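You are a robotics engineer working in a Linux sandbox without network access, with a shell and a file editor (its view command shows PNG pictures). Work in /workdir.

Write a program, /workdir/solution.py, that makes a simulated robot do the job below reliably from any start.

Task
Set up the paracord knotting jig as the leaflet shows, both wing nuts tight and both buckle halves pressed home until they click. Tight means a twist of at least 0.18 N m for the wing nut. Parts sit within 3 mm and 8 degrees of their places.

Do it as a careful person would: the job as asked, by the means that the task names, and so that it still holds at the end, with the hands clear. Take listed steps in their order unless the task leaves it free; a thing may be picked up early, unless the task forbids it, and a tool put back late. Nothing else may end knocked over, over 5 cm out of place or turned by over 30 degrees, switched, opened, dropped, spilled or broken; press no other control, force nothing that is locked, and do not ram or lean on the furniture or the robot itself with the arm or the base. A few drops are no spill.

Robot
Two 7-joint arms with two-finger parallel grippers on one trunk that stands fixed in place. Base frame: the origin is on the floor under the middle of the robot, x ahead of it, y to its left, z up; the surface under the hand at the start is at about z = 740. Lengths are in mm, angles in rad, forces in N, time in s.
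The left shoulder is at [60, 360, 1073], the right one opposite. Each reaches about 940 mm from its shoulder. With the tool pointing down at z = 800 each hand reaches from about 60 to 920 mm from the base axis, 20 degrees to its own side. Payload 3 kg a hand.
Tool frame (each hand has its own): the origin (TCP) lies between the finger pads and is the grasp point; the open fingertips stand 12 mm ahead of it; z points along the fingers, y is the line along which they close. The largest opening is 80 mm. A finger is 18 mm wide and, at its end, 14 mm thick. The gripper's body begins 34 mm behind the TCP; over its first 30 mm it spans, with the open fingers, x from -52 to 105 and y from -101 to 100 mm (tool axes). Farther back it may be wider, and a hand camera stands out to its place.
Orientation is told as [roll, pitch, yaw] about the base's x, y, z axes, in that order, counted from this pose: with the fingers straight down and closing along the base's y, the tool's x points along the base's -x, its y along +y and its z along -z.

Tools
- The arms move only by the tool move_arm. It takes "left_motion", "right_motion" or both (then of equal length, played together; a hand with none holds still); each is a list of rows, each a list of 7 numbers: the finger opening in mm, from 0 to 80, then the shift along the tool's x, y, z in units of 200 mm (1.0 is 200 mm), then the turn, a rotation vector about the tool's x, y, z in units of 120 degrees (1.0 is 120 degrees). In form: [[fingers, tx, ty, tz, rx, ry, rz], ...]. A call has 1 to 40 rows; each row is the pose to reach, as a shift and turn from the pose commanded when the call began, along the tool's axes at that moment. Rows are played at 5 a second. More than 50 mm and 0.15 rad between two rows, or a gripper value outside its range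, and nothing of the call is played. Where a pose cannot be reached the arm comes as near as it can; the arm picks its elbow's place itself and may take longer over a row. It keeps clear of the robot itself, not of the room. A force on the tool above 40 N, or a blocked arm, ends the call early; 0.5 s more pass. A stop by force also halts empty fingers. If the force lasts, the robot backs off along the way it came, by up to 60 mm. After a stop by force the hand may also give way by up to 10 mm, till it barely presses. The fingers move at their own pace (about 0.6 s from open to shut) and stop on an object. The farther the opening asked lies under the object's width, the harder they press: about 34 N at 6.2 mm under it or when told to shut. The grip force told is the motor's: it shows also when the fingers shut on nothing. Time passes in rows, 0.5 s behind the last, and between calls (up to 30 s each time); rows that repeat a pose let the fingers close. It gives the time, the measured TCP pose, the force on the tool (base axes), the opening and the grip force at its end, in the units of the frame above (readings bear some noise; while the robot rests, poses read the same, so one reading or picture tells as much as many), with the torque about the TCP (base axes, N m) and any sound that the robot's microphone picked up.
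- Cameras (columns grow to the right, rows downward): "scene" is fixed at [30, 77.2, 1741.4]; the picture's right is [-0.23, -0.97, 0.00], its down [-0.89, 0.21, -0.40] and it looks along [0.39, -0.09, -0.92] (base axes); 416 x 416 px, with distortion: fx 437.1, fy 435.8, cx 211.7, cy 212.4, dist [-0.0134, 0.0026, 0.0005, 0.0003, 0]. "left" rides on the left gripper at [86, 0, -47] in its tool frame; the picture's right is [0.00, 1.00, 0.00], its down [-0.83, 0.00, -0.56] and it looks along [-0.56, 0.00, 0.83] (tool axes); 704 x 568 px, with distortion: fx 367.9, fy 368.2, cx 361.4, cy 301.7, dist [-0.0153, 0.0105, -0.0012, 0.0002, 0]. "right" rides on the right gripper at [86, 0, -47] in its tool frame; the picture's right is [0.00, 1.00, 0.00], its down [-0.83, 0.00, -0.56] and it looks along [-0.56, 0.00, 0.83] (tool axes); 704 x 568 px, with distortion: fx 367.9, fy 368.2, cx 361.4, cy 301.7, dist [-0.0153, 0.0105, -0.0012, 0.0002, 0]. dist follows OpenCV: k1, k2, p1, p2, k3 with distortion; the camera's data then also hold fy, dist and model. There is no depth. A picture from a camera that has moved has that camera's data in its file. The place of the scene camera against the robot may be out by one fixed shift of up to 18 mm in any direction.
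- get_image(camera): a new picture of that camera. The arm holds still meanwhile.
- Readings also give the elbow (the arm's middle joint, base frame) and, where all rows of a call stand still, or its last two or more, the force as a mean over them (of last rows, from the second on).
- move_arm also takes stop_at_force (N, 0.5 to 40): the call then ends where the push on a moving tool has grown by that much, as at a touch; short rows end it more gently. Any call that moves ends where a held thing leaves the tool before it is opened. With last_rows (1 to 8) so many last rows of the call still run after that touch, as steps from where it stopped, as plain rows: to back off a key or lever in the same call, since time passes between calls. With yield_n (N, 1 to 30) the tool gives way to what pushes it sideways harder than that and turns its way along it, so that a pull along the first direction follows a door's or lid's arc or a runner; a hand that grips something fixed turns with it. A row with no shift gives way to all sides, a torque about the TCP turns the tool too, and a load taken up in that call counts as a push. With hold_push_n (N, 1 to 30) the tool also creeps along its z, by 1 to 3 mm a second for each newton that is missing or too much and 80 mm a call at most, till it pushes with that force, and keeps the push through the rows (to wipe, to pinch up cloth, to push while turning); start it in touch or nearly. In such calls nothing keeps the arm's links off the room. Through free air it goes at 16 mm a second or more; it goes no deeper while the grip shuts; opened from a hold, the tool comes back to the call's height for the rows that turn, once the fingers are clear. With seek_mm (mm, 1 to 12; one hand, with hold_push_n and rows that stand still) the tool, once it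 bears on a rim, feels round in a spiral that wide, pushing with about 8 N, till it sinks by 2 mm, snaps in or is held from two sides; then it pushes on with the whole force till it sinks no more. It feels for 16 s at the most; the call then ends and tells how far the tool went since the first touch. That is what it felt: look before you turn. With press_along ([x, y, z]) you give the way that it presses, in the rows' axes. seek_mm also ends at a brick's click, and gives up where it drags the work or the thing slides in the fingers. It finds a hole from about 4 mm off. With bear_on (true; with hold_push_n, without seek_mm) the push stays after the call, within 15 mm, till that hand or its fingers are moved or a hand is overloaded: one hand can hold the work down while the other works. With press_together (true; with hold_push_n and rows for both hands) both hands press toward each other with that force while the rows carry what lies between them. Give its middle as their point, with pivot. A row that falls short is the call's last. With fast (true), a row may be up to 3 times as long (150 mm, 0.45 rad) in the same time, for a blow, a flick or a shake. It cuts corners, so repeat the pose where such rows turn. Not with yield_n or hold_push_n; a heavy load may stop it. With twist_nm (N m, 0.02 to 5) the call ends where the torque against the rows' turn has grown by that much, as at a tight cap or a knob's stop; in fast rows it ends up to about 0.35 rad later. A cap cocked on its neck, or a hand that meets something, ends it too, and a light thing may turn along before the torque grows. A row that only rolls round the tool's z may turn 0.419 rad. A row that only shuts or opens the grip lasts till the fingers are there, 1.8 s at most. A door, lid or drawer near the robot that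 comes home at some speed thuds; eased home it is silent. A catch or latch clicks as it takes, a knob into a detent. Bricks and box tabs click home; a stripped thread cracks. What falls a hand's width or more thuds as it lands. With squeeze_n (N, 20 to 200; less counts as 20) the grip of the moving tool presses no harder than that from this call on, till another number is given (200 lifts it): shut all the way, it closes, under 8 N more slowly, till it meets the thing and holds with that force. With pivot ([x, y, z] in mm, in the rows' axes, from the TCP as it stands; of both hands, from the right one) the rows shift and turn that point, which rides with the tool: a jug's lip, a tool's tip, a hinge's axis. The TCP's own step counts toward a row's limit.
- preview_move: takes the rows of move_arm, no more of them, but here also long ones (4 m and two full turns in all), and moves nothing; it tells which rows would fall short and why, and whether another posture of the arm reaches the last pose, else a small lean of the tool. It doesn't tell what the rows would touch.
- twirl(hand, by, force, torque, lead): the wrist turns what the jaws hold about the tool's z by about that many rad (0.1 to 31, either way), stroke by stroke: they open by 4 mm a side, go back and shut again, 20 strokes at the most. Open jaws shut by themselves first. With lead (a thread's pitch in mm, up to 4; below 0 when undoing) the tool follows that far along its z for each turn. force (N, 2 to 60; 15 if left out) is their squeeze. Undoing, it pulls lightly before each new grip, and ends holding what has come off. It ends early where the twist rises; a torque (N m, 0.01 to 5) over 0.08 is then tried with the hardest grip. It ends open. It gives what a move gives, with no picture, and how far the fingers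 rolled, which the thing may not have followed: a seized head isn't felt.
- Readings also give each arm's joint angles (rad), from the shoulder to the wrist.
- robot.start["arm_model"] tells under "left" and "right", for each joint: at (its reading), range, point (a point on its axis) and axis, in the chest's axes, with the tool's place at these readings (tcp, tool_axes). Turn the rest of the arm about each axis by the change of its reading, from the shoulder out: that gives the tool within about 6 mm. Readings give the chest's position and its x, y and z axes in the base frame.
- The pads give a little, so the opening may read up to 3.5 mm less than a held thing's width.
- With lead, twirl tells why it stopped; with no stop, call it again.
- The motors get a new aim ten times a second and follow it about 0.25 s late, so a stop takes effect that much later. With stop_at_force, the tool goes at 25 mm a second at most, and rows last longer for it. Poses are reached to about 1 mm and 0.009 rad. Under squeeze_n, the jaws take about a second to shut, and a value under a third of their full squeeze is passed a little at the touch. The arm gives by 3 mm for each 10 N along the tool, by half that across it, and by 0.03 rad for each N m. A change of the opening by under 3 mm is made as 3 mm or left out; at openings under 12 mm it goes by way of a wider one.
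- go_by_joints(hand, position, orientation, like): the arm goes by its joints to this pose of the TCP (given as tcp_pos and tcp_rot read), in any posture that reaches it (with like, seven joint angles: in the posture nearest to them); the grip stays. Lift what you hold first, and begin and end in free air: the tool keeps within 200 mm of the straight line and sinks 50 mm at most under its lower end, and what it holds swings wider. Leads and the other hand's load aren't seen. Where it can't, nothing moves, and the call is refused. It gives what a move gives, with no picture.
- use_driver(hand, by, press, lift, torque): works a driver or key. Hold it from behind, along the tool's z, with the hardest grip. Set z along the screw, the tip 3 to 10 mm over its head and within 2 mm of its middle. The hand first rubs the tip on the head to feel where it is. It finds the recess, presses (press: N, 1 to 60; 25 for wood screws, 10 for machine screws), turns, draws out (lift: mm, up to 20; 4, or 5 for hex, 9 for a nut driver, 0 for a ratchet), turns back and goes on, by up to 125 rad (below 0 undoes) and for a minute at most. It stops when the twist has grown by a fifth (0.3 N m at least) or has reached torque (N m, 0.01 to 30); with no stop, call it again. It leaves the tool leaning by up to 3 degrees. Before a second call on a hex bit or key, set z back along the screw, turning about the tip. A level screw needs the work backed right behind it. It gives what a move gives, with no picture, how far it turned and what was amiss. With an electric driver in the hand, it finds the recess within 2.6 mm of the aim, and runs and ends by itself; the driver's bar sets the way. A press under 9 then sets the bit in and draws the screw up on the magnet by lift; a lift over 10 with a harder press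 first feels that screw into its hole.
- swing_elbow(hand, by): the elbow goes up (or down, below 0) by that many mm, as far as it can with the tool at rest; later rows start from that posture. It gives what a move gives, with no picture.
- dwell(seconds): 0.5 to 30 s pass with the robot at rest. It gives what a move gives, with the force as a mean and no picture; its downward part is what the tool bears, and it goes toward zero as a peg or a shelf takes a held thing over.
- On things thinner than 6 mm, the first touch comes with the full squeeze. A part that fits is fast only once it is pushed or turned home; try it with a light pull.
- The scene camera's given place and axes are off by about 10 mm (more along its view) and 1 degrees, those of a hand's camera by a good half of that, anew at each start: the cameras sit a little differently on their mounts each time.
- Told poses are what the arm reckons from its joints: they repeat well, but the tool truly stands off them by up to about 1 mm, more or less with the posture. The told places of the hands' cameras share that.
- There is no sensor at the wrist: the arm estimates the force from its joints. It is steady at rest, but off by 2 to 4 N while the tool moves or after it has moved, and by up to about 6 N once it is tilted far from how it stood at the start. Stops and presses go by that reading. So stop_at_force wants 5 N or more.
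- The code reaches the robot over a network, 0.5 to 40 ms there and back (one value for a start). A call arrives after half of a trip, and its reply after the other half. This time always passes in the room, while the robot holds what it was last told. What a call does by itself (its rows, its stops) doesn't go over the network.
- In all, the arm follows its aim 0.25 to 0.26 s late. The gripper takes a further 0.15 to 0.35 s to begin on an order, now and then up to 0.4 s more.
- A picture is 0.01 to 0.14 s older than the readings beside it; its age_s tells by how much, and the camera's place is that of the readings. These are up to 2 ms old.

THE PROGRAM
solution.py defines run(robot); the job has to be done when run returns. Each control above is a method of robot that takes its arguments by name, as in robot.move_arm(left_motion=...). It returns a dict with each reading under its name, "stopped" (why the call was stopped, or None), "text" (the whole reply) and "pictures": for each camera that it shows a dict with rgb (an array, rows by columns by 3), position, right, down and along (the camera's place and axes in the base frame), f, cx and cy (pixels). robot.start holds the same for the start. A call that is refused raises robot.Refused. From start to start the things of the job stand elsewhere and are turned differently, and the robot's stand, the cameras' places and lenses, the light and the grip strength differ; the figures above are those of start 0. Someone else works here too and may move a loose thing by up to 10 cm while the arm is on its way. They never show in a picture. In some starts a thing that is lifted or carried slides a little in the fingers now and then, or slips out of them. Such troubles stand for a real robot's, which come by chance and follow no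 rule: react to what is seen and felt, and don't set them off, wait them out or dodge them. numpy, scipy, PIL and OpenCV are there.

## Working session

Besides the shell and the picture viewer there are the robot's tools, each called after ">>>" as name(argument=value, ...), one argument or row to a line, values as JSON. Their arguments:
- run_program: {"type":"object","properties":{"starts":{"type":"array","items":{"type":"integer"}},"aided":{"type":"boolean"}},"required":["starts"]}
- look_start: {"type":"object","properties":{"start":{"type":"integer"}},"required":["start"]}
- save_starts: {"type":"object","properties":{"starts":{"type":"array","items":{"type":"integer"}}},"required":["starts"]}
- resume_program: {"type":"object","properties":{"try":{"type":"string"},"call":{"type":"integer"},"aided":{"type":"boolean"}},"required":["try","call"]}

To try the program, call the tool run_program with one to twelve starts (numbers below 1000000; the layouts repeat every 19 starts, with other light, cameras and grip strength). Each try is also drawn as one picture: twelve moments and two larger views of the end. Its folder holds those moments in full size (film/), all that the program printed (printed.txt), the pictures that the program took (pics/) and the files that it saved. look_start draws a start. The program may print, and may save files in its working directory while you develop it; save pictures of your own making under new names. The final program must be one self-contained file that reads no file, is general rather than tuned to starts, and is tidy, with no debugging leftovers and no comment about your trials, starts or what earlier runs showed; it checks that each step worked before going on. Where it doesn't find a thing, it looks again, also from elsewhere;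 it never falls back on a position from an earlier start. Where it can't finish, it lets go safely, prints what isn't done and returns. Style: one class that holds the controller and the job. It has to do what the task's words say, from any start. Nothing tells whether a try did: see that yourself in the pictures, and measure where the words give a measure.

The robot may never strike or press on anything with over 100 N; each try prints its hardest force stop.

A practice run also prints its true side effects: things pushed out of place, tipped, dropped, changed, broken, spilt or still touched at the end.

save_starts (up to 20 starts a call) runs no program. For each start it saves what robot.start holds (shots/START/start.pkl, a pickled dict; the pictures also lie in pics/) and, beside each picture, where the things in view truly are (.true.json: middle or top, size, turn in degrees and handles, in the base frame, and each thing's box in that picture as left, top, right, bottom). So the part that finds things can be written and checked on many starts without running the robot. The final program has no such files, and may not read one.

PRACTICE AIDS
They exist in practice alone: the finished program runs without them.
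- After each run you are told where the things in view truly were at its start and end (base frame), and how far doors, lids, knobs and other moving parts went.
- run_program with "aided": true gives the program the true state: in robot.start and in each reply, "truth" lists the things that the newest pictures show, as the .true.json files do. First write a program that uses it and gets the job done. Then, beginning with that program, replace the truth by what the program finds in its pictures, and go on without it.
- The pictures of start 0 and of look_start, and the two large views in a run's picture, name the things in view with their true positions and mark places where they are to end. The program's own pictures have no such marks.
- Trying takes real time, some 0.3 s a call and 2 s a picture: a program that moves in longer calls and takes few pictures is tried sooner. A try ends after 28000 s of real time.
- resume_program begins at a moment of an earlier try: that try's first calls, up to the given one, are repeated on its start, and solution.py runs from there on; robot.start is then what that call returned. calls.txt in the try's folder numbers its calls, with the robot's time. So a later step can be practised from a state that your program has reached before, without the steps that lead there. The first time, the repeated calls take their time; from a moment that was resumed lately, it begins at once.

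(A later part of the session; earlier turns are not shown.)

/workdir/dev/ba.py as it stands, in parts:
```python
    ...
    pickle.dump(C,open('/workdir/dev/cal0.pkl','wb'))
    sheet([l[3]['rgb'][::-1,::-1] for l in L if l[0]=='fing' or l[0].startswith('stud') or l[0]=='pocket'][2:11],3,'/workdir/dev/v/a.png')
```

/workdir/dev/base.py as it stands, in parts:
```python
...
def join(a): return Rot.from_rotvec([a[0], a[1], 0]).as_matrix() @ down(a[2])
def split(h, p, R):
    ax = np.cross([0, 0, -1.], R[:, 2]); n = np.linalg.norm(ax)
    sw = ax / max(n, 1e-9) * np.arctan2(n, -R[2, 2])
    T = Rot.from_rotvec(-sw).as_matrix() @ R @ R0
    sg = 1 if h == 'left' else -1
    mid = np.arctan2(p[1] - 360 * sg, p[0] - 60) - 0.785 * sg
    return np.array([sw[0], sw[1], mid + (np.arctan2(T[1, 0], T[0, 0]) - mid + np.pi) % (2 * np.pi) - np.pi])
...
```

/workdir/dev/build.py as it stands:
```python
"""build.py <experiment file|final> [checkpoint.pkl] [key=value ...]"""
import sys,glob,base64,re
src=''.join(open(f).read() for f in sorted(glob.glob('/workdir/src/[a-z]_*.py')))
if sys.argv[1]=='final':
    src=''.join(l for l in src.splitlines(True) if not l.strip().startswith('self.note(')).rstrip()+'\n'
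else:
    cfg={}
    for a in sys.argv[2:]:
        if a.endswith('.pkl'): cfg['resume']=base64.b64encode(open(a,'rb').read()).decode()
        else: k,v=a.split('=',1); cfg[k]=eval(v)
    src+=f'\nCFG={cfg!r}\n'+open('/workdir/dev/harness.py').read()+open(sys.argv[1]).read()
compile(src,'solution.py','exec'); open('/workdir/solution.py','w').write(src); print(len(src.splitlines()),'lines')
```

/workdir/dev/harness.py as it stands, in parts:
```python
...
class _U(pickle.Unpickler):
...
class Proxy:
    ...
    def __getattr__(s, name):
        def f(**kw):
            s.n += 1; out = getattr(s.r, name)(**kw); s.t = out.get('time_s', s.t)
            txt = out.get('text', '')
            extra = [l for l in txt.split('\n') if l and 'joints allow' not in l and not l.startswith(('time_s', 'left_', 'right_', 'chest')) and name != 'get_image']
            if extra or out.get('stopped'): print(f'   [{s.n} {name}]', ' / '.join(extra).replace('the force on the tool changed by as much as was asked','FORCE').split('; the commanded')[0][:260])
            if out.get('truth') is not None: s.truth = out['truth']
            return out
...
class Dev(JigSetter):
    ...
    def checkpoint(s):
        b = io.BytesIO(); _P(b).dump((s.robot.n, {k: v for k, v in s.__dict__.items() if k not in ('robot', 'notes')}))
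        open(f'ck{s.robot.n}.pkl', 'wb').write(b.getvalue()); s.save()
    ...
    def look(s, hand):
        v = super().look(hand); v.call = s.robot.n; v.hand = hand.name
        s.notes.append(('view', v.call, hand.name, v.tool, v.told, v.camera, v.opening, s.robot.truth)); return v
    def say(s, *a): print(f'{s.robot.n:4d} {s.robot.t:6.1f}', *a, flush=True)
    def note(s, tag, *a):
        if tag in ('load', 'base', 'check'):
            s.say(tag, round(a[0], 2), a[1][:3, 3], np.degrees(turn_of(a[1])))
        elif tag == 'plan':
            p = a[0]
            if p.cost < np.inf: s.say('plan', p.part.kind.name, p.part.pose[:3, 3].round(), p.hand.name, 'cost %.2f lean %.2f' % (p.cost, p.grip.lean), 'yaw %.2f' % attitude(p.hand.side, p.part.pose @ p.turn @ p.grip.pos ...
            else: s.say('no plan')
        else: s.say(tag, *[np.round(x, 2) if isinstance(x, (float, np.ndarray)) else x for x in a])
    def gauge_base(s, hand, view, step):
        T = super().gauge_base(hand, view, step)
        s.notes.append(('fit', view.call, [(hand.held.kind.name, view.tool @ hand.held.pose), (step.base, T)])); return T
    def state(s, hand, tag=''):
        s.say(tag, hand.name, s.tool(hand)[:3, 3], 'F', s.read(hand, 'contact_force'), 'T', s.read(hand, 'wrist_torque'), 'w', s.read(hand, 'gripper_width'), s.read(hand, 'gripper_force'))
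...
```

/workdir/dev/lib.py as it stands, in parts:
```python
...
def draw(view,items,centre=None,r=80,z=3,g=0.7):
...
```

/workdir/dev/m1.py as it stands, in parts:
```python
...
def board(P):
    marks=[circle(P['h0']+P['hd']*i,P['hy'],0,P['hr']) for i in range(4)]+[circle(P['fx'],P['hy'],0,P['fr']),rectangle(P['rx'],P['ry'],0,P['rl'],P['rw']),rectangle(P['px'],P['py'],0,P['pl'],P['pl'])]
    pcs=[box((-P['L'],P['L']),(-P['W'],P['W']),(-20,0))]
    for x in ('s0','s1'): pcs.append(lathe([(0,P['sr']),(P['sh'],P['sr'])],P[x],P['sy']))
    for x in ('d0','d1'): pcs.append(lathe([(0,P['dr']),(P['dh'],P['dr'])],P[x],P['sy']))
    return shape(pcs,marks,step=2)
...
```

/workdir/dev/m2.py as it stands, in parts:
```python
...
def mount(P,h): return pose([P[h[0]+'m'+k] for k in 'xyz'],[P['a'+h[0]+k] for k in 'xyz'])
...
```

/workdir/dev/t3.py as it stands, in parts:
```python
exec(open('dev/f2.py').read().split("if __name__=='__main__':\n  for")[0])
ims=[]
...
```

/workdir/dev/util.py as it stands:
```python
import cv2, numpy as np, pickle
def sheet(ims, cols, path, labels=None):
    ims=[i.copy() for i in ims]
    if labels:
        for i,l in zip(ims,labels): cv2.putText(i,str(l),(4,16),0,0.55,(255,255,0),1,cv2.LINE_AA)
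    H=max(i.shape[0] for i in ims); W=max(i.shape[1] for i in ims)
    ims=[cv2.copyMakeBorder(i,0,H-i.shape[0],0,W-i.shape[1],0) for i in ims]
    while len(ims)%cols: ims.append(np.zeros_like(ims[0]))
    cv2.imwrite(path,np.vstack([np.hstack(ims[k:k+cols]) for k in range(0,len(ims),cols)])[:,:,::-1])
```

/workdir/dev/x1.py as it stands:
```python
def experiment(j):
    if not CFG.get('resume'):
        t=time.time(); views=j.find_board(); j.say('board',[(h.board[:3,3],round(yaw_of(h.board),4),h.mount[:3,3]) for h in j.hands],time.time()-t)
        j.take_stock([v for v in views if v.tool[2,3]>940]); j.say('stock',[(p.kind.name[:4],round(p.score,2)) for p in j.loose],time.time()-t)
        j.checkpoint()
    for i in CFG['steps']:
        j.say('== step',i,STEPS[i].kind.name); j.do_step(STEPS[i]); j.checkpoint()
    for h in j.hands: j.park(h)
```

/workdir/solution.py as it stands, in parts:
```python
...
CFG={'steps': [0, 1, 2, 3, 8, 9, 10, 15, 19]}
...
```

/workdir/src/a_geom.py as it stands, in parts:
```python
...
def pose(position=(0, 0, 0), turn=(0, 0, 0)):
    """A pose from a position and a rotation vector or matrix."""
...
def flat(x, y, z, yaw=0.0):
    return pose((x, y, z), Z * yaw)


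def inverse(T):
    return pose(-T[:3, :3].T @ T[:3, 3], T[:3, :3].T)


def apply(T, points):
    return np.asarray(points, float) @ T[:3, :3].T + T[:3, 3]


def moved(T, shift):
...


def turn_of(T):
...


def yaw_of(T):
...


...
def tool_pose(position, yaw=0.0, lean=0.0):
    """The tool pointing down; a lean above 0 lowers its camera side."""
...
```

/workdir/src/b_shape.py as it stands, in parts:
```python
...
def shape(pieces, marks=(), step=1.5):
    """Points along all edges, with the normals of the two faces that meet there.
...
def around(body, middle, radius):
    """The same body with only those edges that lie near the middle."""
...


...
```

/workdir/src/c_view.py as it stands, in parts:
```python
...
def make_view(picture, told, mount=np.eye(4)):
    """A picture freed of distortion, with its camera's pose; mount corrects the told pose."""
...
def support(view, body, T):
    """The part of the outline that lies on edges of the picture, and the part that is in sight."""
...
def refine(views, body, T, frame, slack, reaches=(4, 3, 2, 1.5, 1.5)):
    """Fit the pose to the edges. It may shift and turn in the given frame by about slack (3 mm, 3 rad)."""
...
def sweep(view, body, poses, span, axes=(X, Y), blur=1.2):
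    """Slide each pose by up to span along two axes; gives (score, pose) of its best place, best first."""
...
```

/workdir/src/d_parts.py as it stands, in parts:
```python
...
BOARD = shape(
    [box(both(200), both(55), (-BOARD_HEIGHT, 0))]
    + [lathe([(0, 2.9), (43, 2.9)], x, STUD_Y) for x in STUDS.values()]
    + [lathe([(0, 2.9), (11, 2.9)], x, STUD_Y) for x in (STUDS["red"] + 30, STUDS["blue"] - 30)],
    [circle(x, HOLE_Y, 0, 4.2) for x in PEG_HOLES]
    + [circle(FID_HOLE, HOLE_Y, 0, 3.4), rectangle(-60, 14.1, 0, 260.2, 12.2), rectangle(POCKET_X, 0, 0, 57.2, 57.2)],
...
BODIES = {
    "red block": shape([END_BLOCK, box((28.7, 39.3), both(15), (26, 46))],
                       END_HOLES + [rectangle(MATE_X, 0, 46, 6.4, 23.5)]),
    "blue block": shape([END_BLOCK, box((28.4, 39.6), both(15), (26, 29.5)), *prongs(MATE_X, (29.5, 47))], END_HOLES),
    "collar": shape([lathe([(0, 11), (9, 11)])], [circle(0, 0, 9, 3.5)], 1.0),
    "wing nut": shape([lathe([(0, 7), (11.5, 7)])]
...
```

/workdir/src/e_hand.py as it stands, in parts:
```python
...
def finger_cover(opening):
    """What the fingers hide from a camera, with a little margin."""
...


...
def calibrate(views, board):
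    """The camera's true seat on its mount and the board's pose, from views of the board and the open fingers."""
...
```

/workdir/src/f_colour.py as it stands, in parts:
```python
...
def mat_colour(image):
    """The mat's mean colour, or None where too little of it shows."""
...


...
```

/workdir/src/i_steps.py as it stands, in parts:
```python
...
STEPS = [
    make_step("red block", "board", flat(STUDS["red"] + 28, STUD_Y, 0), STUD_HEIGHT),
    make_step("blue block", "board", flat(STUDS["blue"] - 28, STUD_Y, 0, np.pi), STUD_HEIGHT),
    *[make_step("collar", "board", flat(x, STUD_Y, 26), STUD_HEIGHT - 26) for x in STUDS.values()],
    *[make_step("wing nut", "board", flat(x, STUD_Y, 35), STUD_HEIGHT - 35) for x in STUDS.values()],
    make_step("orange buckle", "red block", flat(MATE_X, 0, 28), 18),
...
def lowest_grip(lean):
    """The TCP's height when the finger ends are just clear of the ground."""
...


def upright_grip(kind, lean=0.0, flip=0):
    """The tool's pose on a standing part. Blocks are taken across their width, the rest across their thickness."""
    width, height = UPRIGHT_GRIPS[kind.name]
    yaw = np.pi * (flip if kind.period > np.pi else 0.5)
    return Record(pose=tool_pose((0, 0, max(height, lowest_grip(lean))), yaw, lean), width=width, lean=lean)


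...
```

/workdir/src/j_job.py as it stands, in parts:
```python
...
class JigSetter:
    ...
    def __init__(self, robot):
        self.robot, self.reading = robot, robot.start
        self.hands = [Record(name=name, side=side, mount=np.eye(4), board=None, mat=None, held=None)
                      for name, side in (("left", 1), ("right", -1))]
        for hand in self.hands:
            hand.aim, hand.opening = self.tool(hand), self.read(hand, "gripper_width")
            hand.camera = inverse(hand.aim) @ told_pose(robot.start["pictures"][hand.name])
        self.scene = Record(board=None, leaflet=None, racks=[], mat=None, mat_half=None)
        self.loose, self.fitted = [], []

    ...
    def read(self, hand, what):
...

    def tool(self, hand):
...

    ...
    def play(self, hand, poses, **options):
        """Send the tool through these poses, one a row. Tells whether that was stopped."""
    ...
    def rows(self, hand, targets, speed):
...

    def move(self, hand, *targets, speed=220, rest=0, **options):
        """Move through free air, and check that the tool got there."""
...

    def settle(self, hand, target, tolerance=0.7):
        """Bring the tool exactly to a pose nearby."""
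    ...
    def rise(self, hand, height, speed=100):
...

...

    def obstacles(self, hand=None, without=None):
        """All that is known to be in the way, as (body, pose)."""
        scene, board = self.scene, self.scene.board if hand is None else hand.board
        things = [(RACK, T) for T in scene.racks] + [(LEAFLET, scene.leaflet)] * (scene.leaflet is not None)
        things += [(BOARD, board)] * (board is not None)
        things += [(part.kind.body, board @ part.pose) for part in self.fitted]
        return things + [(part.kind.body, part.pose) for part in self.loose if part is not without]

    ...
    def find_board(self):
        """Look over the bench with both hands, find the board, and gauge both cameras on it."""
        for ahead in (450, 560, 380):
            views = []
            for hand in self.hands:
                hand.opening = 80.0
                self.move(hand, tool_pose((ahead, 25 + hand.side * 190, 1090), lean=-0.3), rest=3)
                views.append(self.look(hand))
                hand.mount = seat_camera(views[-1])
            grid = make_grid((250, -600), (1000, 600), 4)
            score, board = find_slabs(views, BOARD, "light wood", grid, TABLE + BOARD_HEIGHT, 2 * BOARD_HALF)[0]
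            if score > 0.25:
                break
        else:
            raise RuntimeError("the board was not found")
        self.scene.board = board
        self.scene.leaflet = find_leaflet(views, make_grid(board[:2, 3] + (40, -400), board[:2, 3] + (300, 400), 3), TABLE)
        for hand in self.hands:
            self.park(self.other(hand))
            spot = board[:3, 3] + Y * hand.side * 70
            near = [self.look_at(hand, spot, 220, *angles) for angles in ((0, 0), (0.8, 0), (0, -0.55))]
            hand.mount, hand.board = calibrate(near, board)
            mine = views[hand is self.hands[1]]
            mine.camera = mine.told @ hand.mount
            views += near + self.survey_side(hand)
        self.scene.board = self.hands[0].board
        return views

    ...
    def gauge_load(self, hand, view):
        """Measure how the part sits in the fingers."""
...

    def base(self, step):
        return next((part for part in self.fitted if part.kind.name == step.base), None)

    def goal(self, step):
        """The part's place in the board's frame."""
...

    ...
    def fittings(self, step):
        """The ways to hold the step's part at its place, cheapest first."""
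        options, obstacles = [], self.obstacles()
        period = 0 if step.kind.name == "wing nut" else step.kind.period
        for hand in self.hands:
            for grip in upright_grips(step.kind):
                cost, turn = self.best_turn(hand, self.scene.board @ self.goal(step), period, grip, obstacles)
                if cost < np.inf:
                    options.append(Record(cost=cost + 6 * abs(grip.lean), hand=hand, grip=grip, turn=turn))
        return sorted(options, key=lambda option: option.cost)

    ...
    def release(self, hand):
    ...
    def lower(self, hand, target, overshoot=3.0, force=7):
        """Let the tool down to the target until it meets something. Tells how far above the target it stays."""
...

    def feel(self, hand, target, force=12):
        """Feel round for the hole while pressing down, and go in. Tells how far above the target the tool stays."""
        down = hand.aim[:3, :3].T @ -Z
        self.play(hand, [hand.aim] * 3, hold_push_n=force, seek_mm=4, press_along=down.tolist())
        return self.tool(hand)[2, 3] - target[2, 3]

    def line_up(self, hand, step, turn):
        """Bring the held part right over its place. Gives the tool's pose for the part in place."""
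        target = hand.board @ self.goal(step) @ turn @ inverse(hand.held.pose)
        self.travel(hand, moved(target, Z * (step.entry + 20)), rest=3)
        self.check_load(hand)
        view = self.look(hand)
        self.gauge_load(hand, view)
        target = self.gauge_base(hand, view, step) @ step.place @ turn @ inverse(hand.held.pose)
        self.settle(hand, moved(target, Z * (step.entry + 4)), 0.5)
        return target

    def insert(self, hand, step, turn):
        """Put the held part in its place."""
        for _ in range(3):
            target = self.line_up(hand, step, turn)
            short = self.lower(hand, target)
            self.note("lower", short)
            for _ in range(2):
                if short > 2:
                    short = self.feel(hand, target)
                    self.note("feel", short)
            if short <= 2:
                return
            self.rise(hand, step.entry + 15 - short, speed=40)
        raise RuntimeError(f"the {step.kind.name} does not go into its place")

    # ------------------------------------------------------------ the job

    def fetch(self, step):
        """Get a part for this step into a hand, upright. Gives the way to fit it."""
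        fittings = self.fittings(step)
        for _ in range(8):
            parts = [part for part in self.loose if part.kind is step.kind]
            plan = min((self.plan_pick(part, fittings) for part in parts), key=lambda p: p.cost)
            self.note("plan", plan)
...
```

```bash
cd /workdir && cat > dev/see.py <<'E'
"""see.py run call[:x,y,r] ... : pictures of a run (turned upright), with the fitted outlines"""
exec(open('/workdir/dev/lib.py').read()); CFG={}
exec(open('/workdir/dev/harness.py').read())
def notes(run): return _U(open(glob.glob(f'/workdir/runs/{run}*/notes.pkl')[0],'rb')).load()
def view_of(run,call,N=None):
    N=N or notes(run); n=next(n for n in N if n[0]=='view' and n[1]==call)
    f=glob.glob(f'/workdir/runs/{run}*/pics/{call:03d}_{n[2]}.png')[0]; J=json.load(open(f[:-3]+'json')); J['rgb']=cv2.imread(f)[:,:,::-1]
    v=make_view(J,n[4]); v.camera=n[5]; v.tool=n[3]; v.opening=n[6]; v.blockers=[(finger_cover(round(n[6])),n[3])]; v.mat=mat_colour(v.image); v.hand=n[2]
    v.fits=[(BOARD if k=='board' else BODIES[k],T) for m in N if m[0]=='fit' and m[1]==call for k,T in m[2]]
    return v
if __name__=='__main__':
    run=sys.argv[1]; N=notes(run); ims=[]
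    for a in sys.argv[2:]:
        c,*z=a.split(':'); raw=c.endswith('r'); v=view_of(run,int(c.rstrip('r')),N); it=[] if raw else v.fits
        if z:
            d,r=map(float,z[0].split(',')); im=draw(v,it,apply(v.tool,(0,0,d)),r=r,z=250/r)
        else: im=draw(v,it,None,z=1)
        cv2.putText(im,a,(3,14),0,0.5,(255,255,0)); ims.append(im)
    sheet(ims,min(len(ims),4 if ims[0].shape[1]<600 else 3),'/workdir/dev/v/a.png')
E
python dev/see.py 011 45 62 71
```

```text
Traceback (most recent call last):
  File "/workdir/dev/see.py", line 14, in <module>
    c,*z=a.split(':'); raw=c.endswith('r'); v=view_of(run,int(c.rstrip('r')),N); it=[] if raw else v.fits
                                              ~~~~~~~^^^^^^^^^^^^^^^^^^^^^^^^^^
  File "/workdir/dev/see.py", line 7, in view_of
    f=glob.glob(f'/workdir/runs/{run}*/pics/{call:03d}_{n[2]}.png')[0]; J=json.load(open(f[:-3]+'json')); J['rgb']=cv2.imread(f)[:,:,::-1]
      ~~~~~~~~~~~~~~~~~~~~~~~~~~~~~~~~~~~~~~~~~~~~~~~~~~~~~~~~~~~~~^^^
IndexError: list index out of range
```

View /workdir/dev/v/a.png

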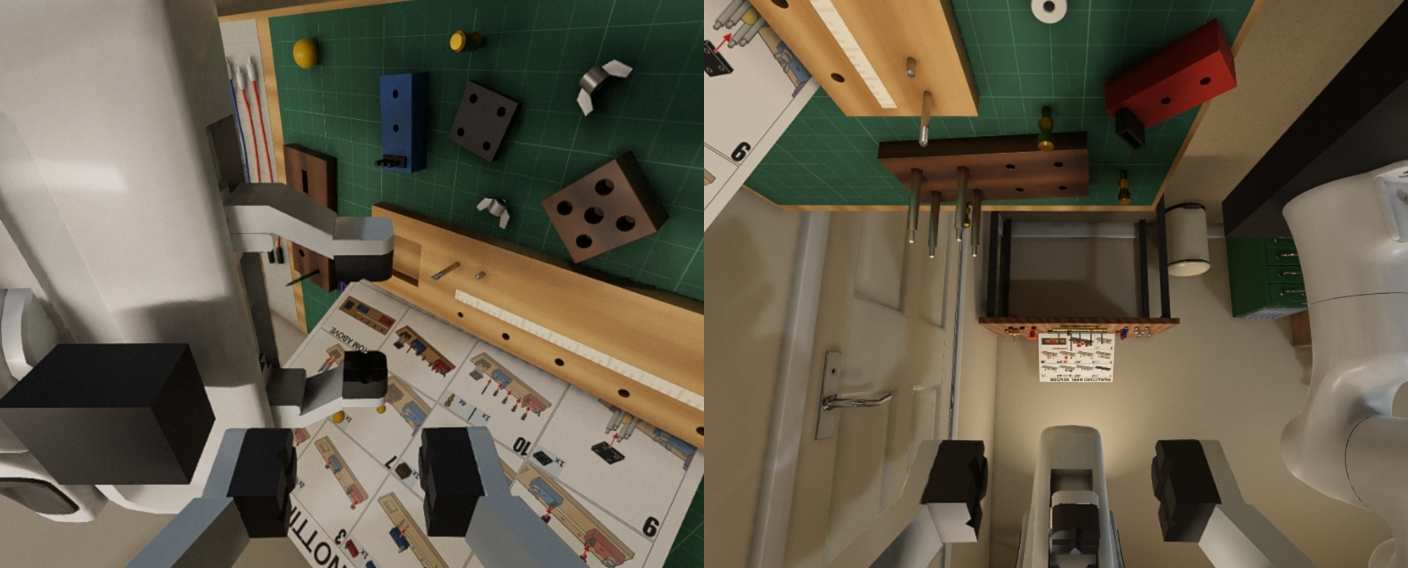

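```bash
cd /workdir && ls runs/011_start0/pics | grep png | tr '\n' ' '; sed -n '30,50p' runs/011_start0/calls.txt; ls runs/011_start0
```

```text
000_left.png 000_right.png 000_scene.png 002_left.png 005_right.png 010_left.png 013_left.png 015_left.png 018_left.png 020_left.png 022_left.png 027_right.png 030_right.png 032_right.png 035_right.png 037_right.png 039_right.png 045_left.png 047_left.png 056_left.png 067_right.png 076_right.png 088_right.png 098_right.png 30 47.8 s get_image
31 50.0 s move_arm
32 50.0 s get_image
33 82.1 s move_arm
34 82.9 s go_by_joints
35 87.2 s move_arm
36 87.2 s get_image
37 90.5 s move_arm
38 90.5 s get_image
39 92.3 s move_arm
40 94.1 s move_arm
41 95.2 s move_arm
42 96.3 s move_arm
43 97.2 s move_arm
44 102.0 s move_arm
45 102.0 s get_image
46 103.7 s move_arm
47 105.8 s move_arm
48 124.9 s move_arm
49 126.5 s move_arm
50 127.6 s move_arm
calls.txt
ck32.pkl
ck50.pkl
film
film.png
notes.pkl
pics
printed.txt
solution.py
```

```bash
cd /workdir && python - <<'E'
p='dev/see.py'; s=open(p).read()
s=s.replace("f=glob.glob(f'/workdir/runs/{run}*/pics/{call:03d}_{n[2]}.png')[0];","V=[m[1] for m in N if m[0]=='view' and m[2]==n[2]]; f=sorted(glob.glob(f'/workdir/runs/{run}*/pics/*_{n[2]}.png'),key=lambda f:int(f.split('/')[-1].split('_')[0]))[V.index(call)-len(V)];")
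open(p,'w').write(s)
E
python dev/see.py 011 45 62 71
```

```text
(no output)
```

View /workdir/dev/v/a.png

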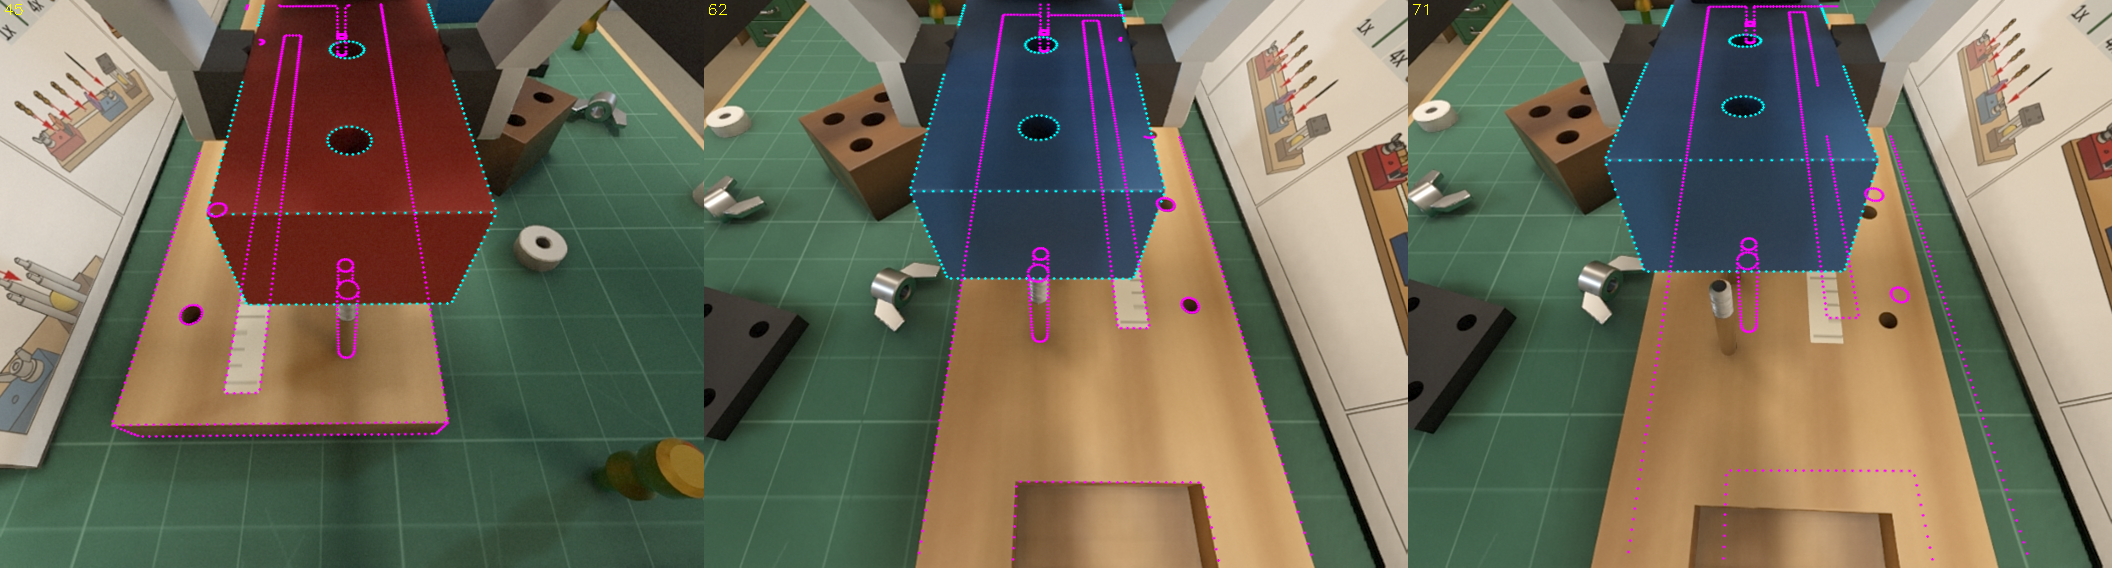

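```bash
cd /workdir && python - <<'E'
p='src/i_steps.py'; s=open(p).read()
s=s.replace('''    yaw = np.pi * (flip if kind.period > np.pi else 0.5)
    return Record(pose=tool_pose((0, 0, max(height, lowest_grip(lean))), yaw, lean), width=width, lean=lean)''','''    x, yaw = (-24, np.pi * flip) if kind.period > np.pi else (0, np.pi / 2)
    return Record(pose=tool_pose((x, 0, max(height, lowest_grip(lean))), yaw, lean), width=width, lean=lean)''')
s=s.replace("Blocks are taken across their width, the rest across their thickness.","End blocks are taken at the stud's hole, the rest across their thickness.")
open(p,'w').write(s)
E
cat > dev/x2.py <<'E'
def probe(j,step,offsets,level):
    f=j.fetch(step); h=f.hand; target=j.line_up(h,step,f.turn); R=h.board[:3,:3]; good=[]
    for o in offsets:
        T=moved(target,R@np.array([*o,0.]))
        j.settle(h,moved(T,Z*(level+3)),0.4); a=R.T@(j.tool(h)[:3,3]-target[:3,3])
        j.play(h,j.rows(h,[moved(T,Z*(level-7))],10),stop_at_force=6)
        b=R.T@(j.tool(h)[:3,3]-target[:3,3]); j.say('probe',o,a,b,j.read(h,'contact_force'),np.degrees(turn_of(inverse(target)@j.tool(h))))
        if b[2]<level-4: good.append(o)
        j.move(h,moved(h.aim,Z*(level+3-b[2])),speed=30)
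    v=j.look(h); j.gauge_load(h,v); j.gauge_base(h,v,step)
    T=moved(target,R@np.array([*np.mean(good or [(0,0)],0),0.])); j.settle(h,moved(T,Z*(level+3)),0.4)
    j.say('final',j.lower(h,T)); j.state(h)
    j.release(h); j.fitted.append(Record(kind=step.kind, pose=j.goal(step) @ f.turn, step=step)); j.rise(h,55); j.checkpoint()
def experiment(j):
    offs=[(0,0),(.5,0),(-.5,0),(0,.5),(0,-.5),(1,0),(-1,0),(0,1),(0,-1)]
    probe(j,STEPS[0],offs,29.5); probe(j,STEPS[1],offs,29.5)
E
python dev/build.py dev/x2.py runs/011_start0/ck32.pkl
```

```text
1263 lines
```

>>> resume_program(
  try="011_start0",
  call=32,
)

```text
start 0: the program ran to its end; ended at 197 s after 116 calls; force stops 0; side effects: none; picture: runs/012_start0/film.png
truly, at the start (base frame, mm): jig board middle [560.0, -25.0, 772.0], turned -90.0 degrees; red end block middle [354.0, 149.0, 763.0], turned 40.0 degrees; nylon collar middle [442.0, 92.0, 744.0], turned 72.0 degrees; blue end block middle [413.0, -186.0, 764.0], turned 4.0 degrees; nylon collar middle [332.0, 57.0, 744.0], turned 97.0 degrees; rod block middle [450.0, 14.0, 758.0], turned -136.0 degrees; knotting rod middle [585.0, 307.0, 792.0], turned -85.0 degrees; cord peg middle [365.0, 291.0, 760.0], turned 89.0 degrees; knotting rod middle [589.0, 259.0, 792.0], turned -85.0 degrees; cord peg middle [565.0, 360.0, 760.0], turned -7.0 degrees; knotting rod middle [535.0, 303.0, 792.0], turned -85.0 degrees; cord peg middle [449.0, 190.0, 760.0], turned -49.0 degrees; knotting rod middle [539.0, 255.0, 792.0], turned -85.0 degrees; cord peg middle [345.0, -116.0, 760.0], turned 5.0 degrees; core ball middle [352.0, -338.0, 754.0], turned -83.0 degrees; rod spacer middle [403.0, -102.0, 745.0], turned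 164.0 degrees
truly, at the end (base frame, mm): jig board middle [560.0, -26.0, 772.0], turned -90.0 degrees; red end block middle [538.0, 121.0, 783.0], turned -90.0 degrees; nylon collar middle [442.0, 92.0, 744.0], turned 72.0 degrees; blue end block middle [538.0, -70.0, 784.0], turned 90.0 degrees; nylon collar middle [332.0, 57.0, 744.0], turned 97.0 degrees; rod block middle [450.0, 14.0, 758.0], turned -136.0 degrees; knotting rod middle [585.0, 307.0, 792.0], turned -85.0 degrees; cord peg middle [365.0, 291.0, 760.0], turned 89.0 degrees; knotting rod middle [589.0, 259.0, 792.0], turned -85.0 degrees; cord peg middle [565.0, 360.0, 760.0], turned -7.0 degrees; knotting rod middle [535.0, 303.0, 792.0], turned -85.0 degrees; cord peg middle [449.0, 190.0, 760.0], turned -49.0 degrees; knotting rod middle [539.0, 255.0, 792.0], turned -85.0 degrees; cord peg middle [345.0, -116.0, 760.0], turned 5.0 degrees; core ball middle [352.0, -338.0, 754.0], turned -83.0 degrees; rod spacer middle [403.0, -102.0, 745.0], turned 164.0 degrees
0.33]
   [76 move_arm] stopped in row 4 (right hand): FORCE
  76  111.8 probe (0, 1) [-0.24  0.82 32.86] [-0.34  0.72 29.66] [0.4, 0.3, 1.4] [ 0.13  0.06 -0.39]
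   [81 move_arm] stopped in row 3 (right hand): FORCE
  81  117.0 probe (0, -1) [ 0.24 -1.19 31.76] [ 0.14 -1.29 29.66] [-0.9, -0.4, -0.9] [-0.26  0.18  0.18]
  83  117.8 load 0.51 [ 0.02 -0.    0.01] [0.02 0.03 0.04]
  83  117.8 base 0.83 [-0.28  1.15  0.29] [0.   0.   0.04]
   [86 move_arm] stopped in row 12 (right hand): FORCE
  86  123.7 final 1.1566298310892762
  86  123.7  right [538.4 146.7 783.9] F [-0.9, -0.9, -1.2] T [0.11, -0.2, 0.01] w 39.8 30.4
  88  125.9 plan blue block [ 413. -186.  739.] right cost 0.45 lean 0.00 yaw 0.07
  98  140.8 load 0.82 [-0.58 -0.13 -0.14] [ 0.05 -0.34 -0.15]
  98  140.8 base 0.85 [0.47 0.09 0.16] [0.   0.   0.03]
   [103 move_arm] stopped in row 3 (right hand): FORCE
 103  147.2 probe (0, 0) [-0.09 -0.34 32.35] [-0.09 -0.24 29.65] [-1.9, 1.2, 0.5] [ 0.04 -0.05  0.23]
   [108 move_arm] stopped in row 4 (right hand): FORCE
 108  152.6 probe (0.5, 0) [ 0.71 -0.05 32.75] [ 0.51 -0.35 29.45] [0.8, 1.8, 0.0] [ 0.05 -0.05 -0.29]
 113  158.1 probe (-0.5, 0) [-0.09  0.26 32.35] [-0.79  0.26 22.75] [-1.0, -0.6, 1.1] [0.22 0.18 0.12]
   [118 move_arm] stopped in row 5 (right hand): FORCE
 118  163.9 probe (0, 0.5) [ 0.52  1.05 32.75] [ 0.42  0.95 29.85] [-1.1, 1.5, -0.6] [-0.24  0.06  0.  ]
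   [123 move_arm] stopped in row 5 (right hand): FORCE
 123  169.6 probe (0, -0.5) [ 0.21 -0.84 32.65] [-0.09 -0.84 29.05] [0.2, -0.1, -1.2] [ 0.16 -0.05  0.  ]
   [126 move_arm] stopped in row 4 (right hand): FORCE
 126  172.7 probe (1, 0) [ 1.01  0.25 32.55] [ 0.91 -0.05 29.85] [0.0, 1.4, -0.5] [-0.36 -0.17  0.  ]
   [131 move_arm] stopped in row 4 (right hand): FORCE
 131  178.0 probe (-1, 0) [-0.89  0.16 32.55] [-0.89 -0.24 29.65] [0.0, -0.5, -0.1] [ 0.1  -0.05  0.  ]
   [136 move_arm] stopped in row 3 (right hand): FORCE
 136  183.2 probe (0, 1) [-0.78  0.66 32.95] [-0.68  0.86 29.65] [-2.7, 0.4, -1.5] [0.05 0.18 0.  ]
   [140 move_arm] stopped in row 3 (right hand): FORCE
 140  187.3 probe (0, -1) [-0.09 -0.84 32.85] [-0.39 -0.54 29.65] [-0.7, -0.3, -0.3] [0.05 0.29 0.  ]
 142  188.0 load 0.83 [-0.04 -0.01 -0.02] [-0.04  0.64 -0.03]
 142  188.0 base 0.82 [-0.11  0.1   0.36] [0.   0.   0.09]
   [146 move_arm] stopped in row 12 (right hand): FORCE
 146  194.8 final -0.3488575382338013
 146  194.8  right [538.6 -94.6 781.9] F [-0.4, 1.5, -1.5] T [-0.14, -0.02, 0.05] w 39.8 30.5
```

```bash
cd /workdir && grep -v FORCE runs/012_start0/printed.txt | head -22 | cut -c1-200
```

```text
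  32    0.0 plan red block [354. 149. 740.] right cost 1.28 lean 0.00 yaw 3.84
  34   56.9 plan red block [380. 133. 740.] right cost 1.29 lean 0.00 yaw 3.86
  43   73.1 load 0.51 [ 0.4  -0.18 -0.35] [-0.26  0.35 -0.19]
  43   73.1 base 0.86 [-0.43  1.77  0.39] [ 0.    0.   -0.04]
  46   77.9 probe (0, 0) [ 0.05 -0.38 32.46] [ 0.05  0.22 22.36] [0.0, 0.6, -0.6] [ 0.25 -0.05 -0.33]
  50   82.6 probe (0.5, 0) [ 0.45  0.01 32.76] [ 0.25 -0.59 23.16] [1.2, 3.5, 0.5] [-0.32 -0.05  0.18]
  53   86.1 probe (-0.5, 0) [-0.45  0.12 32.16] [-0.05 -0.08 21.96] [-0.3, 1.4, 0.1] [-0.38  0.12  0.18]
  57   90.6 probe (0, 0.5) [-0.04  0.82 32.66] [ 0.06  1.02 29.76] [0.1, -0.2, -0.7] [0.14 0.3  0.18]
  62   96.1 probe (0, -0.5) [-0.15 -0.78 31.86] [ 0.15 -0.49 22.46] [-1.3, 2.0, 0.8] [0.14 0.07 0.18]
  66  100.8 probe (1, 0) [ 0.65 -0.09 32.46] [ 0.55  0.51 22.86] [1.6, 3.7, 1.4] [ 0.25 -0.11 -0.33]
  71  106.4 probe (-1, 0) [-0.55  0.22 32.46] [-1.75  0.53 29.36] [-0.5, -1.9, -0.3] [-0.27  0.07 -0.33]
  76  111.8 probe (0, 1) [-0.24  0.82 32.86] [-0.34  0.72 29.66] [0.4, 0.3, 1.4] [ 0.13  0.06 -0.39]
  81  117.0 probe (0, -1) [ 0.24 -1.19 31.76] [ 0.14 -1.29 29.66] [-0.9, -0.4, -0.9] [-0.26  0.18  0.18]
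  83  117.8 load 0.51 [ 0.02 -0.    0.01] [0.02 0.03 0.04]
  83  117.8 base 0.83 [-0.28  1.15  0.29] [0.   0.   0.04]
  86  123.7 final 1.1566298310892762
  86  123.7  right [538.4 146.7 783.9] F [-0.9, -0.9, -1.2] T [0.11, -0.2, 0.01] w 39.8 30.4
  88  125.9 plan blue block [ 413. -186.  739.] right cost 0.45 lean 0.00 yaw 0.07
  98  140.8 load 0.82 [-0.58 -0.13 -0.14] [ 0.05 -0.34 -0.15]
  98  140.8 base 0.85 [0.47 0.09 0.16] [0.   0.   0.03]
 103  147.2 probe (0, 0) [-0.09 -0.34 32.35] [-0.09 -0.24 29.65] [-1.9, 1.2, 0.5] [ 0.04 -0.05  0.23]
 108  152.6 probe (0.5, 0) [ 0.71 -0.05 32.75] [ 0.51 -0.35 29.45] [0.8, 1.8, 0.0] [ 0.05 -0.05 -0.29]
```

```bash
cd /workdir && python - <<'E'
p='src/j_job.py'; s=open(p).read()
s=s.replace("mount=np.eye(4), board=None, mat=None","mount=np.eye(4), mat=None")
s=s.replace('''    def obstacles(self, hand=None, without=None):
        """All that is known to be in the way, as (body, pose)."""
        scene, board = self.scene, self.scene.board if hand is None else hand.board
''','''    def obstacles(self, without=None):
        """All that is known to be in the way, as (body, pose)."""
        scene, board = self.scene, self.scene.board
''')
s=s.replace("hand.mount, hand.board = calibrate(near, board)","hand.mount, self.scene.board = calibrate(near, self.scene.board)")
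s=s.replace("        self.scene.board = self.hands[0].board\n","")
a=s.index("    def gauge_base"); b=s.index("    def base(")
s=s[:a]+'''    def gauge_board(self, view):
        """Measure where the board is now; it is light, and slides."""
        known, blockers = self.scene.board, list(view.blockers)
        for span, angles in ((4, [0]), (40, np.arange(-12, 13) * 0.012)):
            for _, T in sweep(view, BOARD, [known @ flat(0, 0, 0, angle) for angle in angles], span, blur=1.5)[:3]:
                view.blockers = blockers + [(part.kind.body, T @ part.pose) for part in self.fitted]
                fit = refine([view], BOARD, T, T, [3, 3, 0, 0, 0, 0.01])
                score = support(view, BOARD, fit)[0]
                view.blockers = blockers
                self.note("board", score, inverse(known) @ fit)
                if score > 0.45:
                    self.scene.board = fit
                    return
        raise RuntimeError("the board is not where it was")

    def gauge_base(self, view, step):
        """The pose of what the step's part goes on, as this view shows it."""
        self.gauge_board(view)
        base, board = self.base(step), self.scene.board
        view.blockers += [(part.kind.body, board @ part.pose) for part in self.fitted if part is not base]
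        body = base.kind.body if base else around(BOARD, step.place[:3, 3], 85)
        T = board @ base.pose if base else board
        fit = refine([view], body, T, T @ pose(step.place[:3, 3]), [1.0, 1.0, 0.3, 0, 0, 0.01 if base else 0.002])
        score = support(view, body, fit)[0]
        self.note("base", score, inverse(T @ step.place) @ fit @ step.place, view)
        return fit if score > 0.25 else T

'''+s[b:]
s=s.replace("hand.board @ self.goal","self.scene.board @ self.goal").replace("self.gauge_base(hand, view, step)","self.gauge_base(view, step)")
s=s.replace("def feel(self, hand, target, force=12)","def feel(self, hand, target, force=9)").replace("seek_mm=4","seek_mm=2.5")
a=s.index("    def insert("); b=s.index("    # ------------------------------------------------------------ the job")
s=s[:a]+'''    def insert(self, hand, step, turn):
        """Put the held part in its place."""
        slack = min(3.5, step.entry / 2 + 1)
        for _ in range(3):
            target = self.line_up(hand, step, turn)
            short = self.lower(hand, target, 12)
            self.note("lower", short, (inverse(target) @ self.tool(hand))[:3, 3])
            for _ in range(2):
                if short > slack:
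                    short = self.feel(hand, target)
                    self.note("feel", short, (inverse(target) @ self.tool(hand))[:3, 3])
            if short <= slack:
                return
            self.rise(hand, step.entry + 15 - short, speed=40)
        raise RuntimeError(f"the {step.kind.name} does not go into its place")

'''+s[b:]
open(p,'w').write(s)
p='dev/harness.py'; s=open(p).read()
s=s.replace("def gauge_base(s, hand, view, step):\n        T = super().gauge_base(hand, view, step)","def gauge_base(s, view, step):\n        T = super().gauge_base(view, step); hand = s.hands[view.hand == 'right']")
s=s.replace("in ('load', 'base', 'check')","in ('load', 'base', 'check', 'board')").replace("if extra or out.get('stopped')","if extra and 'FORCE' not in ''.join(extra).replace('the force on the tool changed by as much as was asked','FORCE')")
s=s.replace("[np.round(x, 2) if isinstance(x, (float, np.ndarray))","[np.round(x, 2) if isinstance(x, (float, np.ndarray, np.floating))")
open(p,'w').write(s)
p='dev/x1.py'; s=open(p).read()
s=s.replace("j.say('board',[(h.board[:3,3],round(yaw_of(h.board),4),h.mount[:3,3]) for h in j.hands],time.time()-t)","j.say('found',j.scene.board[:3,3],[h.mount[:3,3] for h in j.hands],round(time.time()-t))").replace("[(p.kind.name[:4],round(p.score,2)) for p in j.loose],time.time()-t","' '.join(f'{p.kind.name[:3]}{p.score*100:.0f}' for p in j.loose),round(time.time()-t)")
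open(p,'w').write(s)
E
ls runs/012_start0/*.pkl; python dev/build.py dev/x1.py runs/012_start0/ck148.pkl "steps=[2,3,8,9,10,11,12,13,14,15,16,17,18,19]"
```

```text
runs/012_start0/ck148.pkl
runs/012_start0/ck88.pkl
runs/012_start0/notes.pkl
1271 lines
```

>>> resume_program(
  try="012_start0",
  call=148,
)

```text
start 0: the program ran to its end; ended at 818 s after 272 calls; force stops 0; side effects: none; picture: runs/013_start0/film.png
truly, at the start (base frame, mm): jig board middle [560.0, -25.0, 772.0], turned -90.0 degrees; red end block middle [354.0, 149.0, 763.0], turned 40.0 degrees; nylon collar middle [442.0, 92.0, 744.0], turned 72.0 degrees; blue end block middle [413.0, -186.0, 764.0], turned 4.0 degrees; nylon collar middle [332.0, 57.0, 744.0], turned 97.0 degrees; rod block middle [450.0, 14.0, 758.0], turned -136.0 degrees; knotting rod middle [585.0, 307.0, 792.0], turned -85.0 degrees; cord peg middle [365.0, 291.0, 760.0], turned 89.0 degrees; knotting rod middle [589.0, 259.0, 792.0], turned -85.0 degrees; cord peg middle [565.0, 360.0, 760.0], turned -7.0 degrees; knotting rod middle [535.0, 303.0, 792.0], turned -85.0 degrees; cord peg middle [449.0, 190.0, 760.0], turned -49.0 degrees; knotting rod middle [539.0, 255.0, 792.0], turned -85.0 degrees; cord peg middle [345.0, -116.0, 760.0], turned 5.0 degrees; core ball middle [352.0, -338.0, 754.0], turned -83.0 degrees; rod spacer middle [403.0, -102.0, 745.0], turned 164.0 degrees
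truly, at the end (base frame, mm): jig board middle [558.0, -27.0, 772.0], turned -90.0 degrees; red end block middle [536.0, 120.0, 783.0], turned -90.0 degrees; nylon collar middle [537.0, -99.0, 790.0], turned 27.0 degrees; blue end block middle [537.0, -71.0, 784.0], turned 90.0 degrees; nylon collar middle [535.0, 149.0, 790.0], turned 52.0 degrees; rod block middle [560.0, -176.0, 764.0], turned -90.0 degrees; knotting rod middle [574.0, -190.0, 809.0], turned -169.0 degrees; cord peg middle [596.0, 134.0, 766.0], turned 104.0 degrees; knotting rod middle [574.0, -161.0, 809.0], turned -46.0 degrees; cord peg middle [596.0, 79.0, 766.0], turned 82.0 degrees; knotting rod middle [545.0, -161.0, 809.0], turned -56.0 degrees; cord peg middle [596.0, -32.0, 766.0], turned 29.0 degrees; knotting rod middle [546.0, -190.0, 809.0], turned 140.0 degrees; cord peg middle [596.0, 24.0, 766.0], turned 11.0 degrees; core ball middle [560.0, -176.0, 795.0], turned -78.0 degrees; rod spacer middle [559.0, -175.0, 849.0], turned -179.0 degrees
  ]
 344  607.9 board 0.87 [-0.32 -0.64  0.  ] [ 0.    0.   -0.17]
 344  607.9 base 0.86 [ 0.11  0.02 -0.03] [0.   0.   0.01]
 347  612.3 lower 12.61 [ -3.87   1.03 -11.99]
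   [348 move_arm] the left tool went since the first touch: [0.6, -1.9, 0.0]
 348  629.4 feel 12.51 [ -4.6   -1.28 -11.69]
   [349 move_arm] the left tool went since the first touch: [0.6, -0.8, 0.0]
 349  646.1 feel 12.31 [ -5.21  -2.09 -11.31]
 352  648.5 load 0.5 [ 1.12  0.45 -0.94] [-0.01  1.32 -0.04]
 352  648.5 board 0.86 [0.51 0.55 0.  ] [ 0.    0.   -0.02]
 352  648.5 base 0.88 [ 0.14 -0.07  0.06] [ 0.  0. -0.]
 355  652.8 lower 13.16 [ -3.8   -0.08 -12.61]
   [356 move_arm] the left tool went since the first touch: [2.5, -0.7, -5.2]
 356  669.9 feel 7.56 [-4.76 -0.78 -6.39]
   [357 move_arm] the left tool went since the first touch: [-2.8, 1.1, -0.3]
 357  687.4 feel -1.14 [0.75 0.2  0.95]
 359  690.0 == step 17 peg
 359  690.0 plan peg [ 345. -117.  740.] right cost 0.34 lean 0.00 yaw -0.00
 372  713.6 load 0.52 [-0.44  0.13 -0.03] [-0.8  -1.09  0.01]
 372  713.6 board 0.63 [0.87 0.13 0.  ] [0.   0.   0.48]
 372  713.6 base 0.87 [-0.34 -0.38  0.56] [ 0.    0.   -0.01]
 375  717.9 lower 13.75 [ -0.03   0.14 -13.76]
   [376 move_arm] the right tool went since the first touch: [1.5, 1.5, -15.0] / stopped in row 3 (right hand): it sank and bears again, or is held from two sides
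 376  728.2 feel -1.85 [-2.84  1.43  1.77]
 378  730.4 == step 18 peg
 378  730.4 plan peg [449. 190. 740.] left cost 0.69 lean 0.00 yaw -1.31
 391  754.4 load 0.54 [-0.66  0.11  0.22] [-0.48 -1.56 -0.  ]
 391  754.4 board 0.87 [-0.66 -0.99  0.  ] [ 0.    0.   -0.45]
 391  754.4 base 0.87 [-0.05 -0.08  0.1 ] [ 0.    0.   -0.01]
 395  759.6 lower 13.62 [  0.67  -0.77 -13.6 ]
   [396 move_arm] the left tool went since the first touch: [2.0, -0.3, -14.1] / stopped in row 3 (left hand): it sank and bears again, or is held from two sides
 396  766.0 feel -0.48 [-1.91 -0.57  0.43]
 398  768.2 == step 19 fid
 398  768.2 plan fid [ 646. -345.  745.] right cost 1.11 lean 0.00 yaw -0.00
 411  793.5 load 0.63 [-11.64   0.22   6.69] [ 0.36  6.73 -0.09]
 411  793.5 board 0.61 [ 1.4  -0.51  0.  ] [0.   0.   0.25]
 411  793.5 base 0.72 [-0.01 -0.53 -0.55] [ 0.    0.   -0.01]
 415  799.0 lower 9.95 [-0.81 -0.21 -9.93]
   [416 move_arm] the right tool went since the first touch: [-3.9, -3.1, -13.8] / stopped in row 3 (right hand): it sank and bears again, or is held from two sides
 416  806.9 feel -4.05 [-3.84  0.18  4.53]
```

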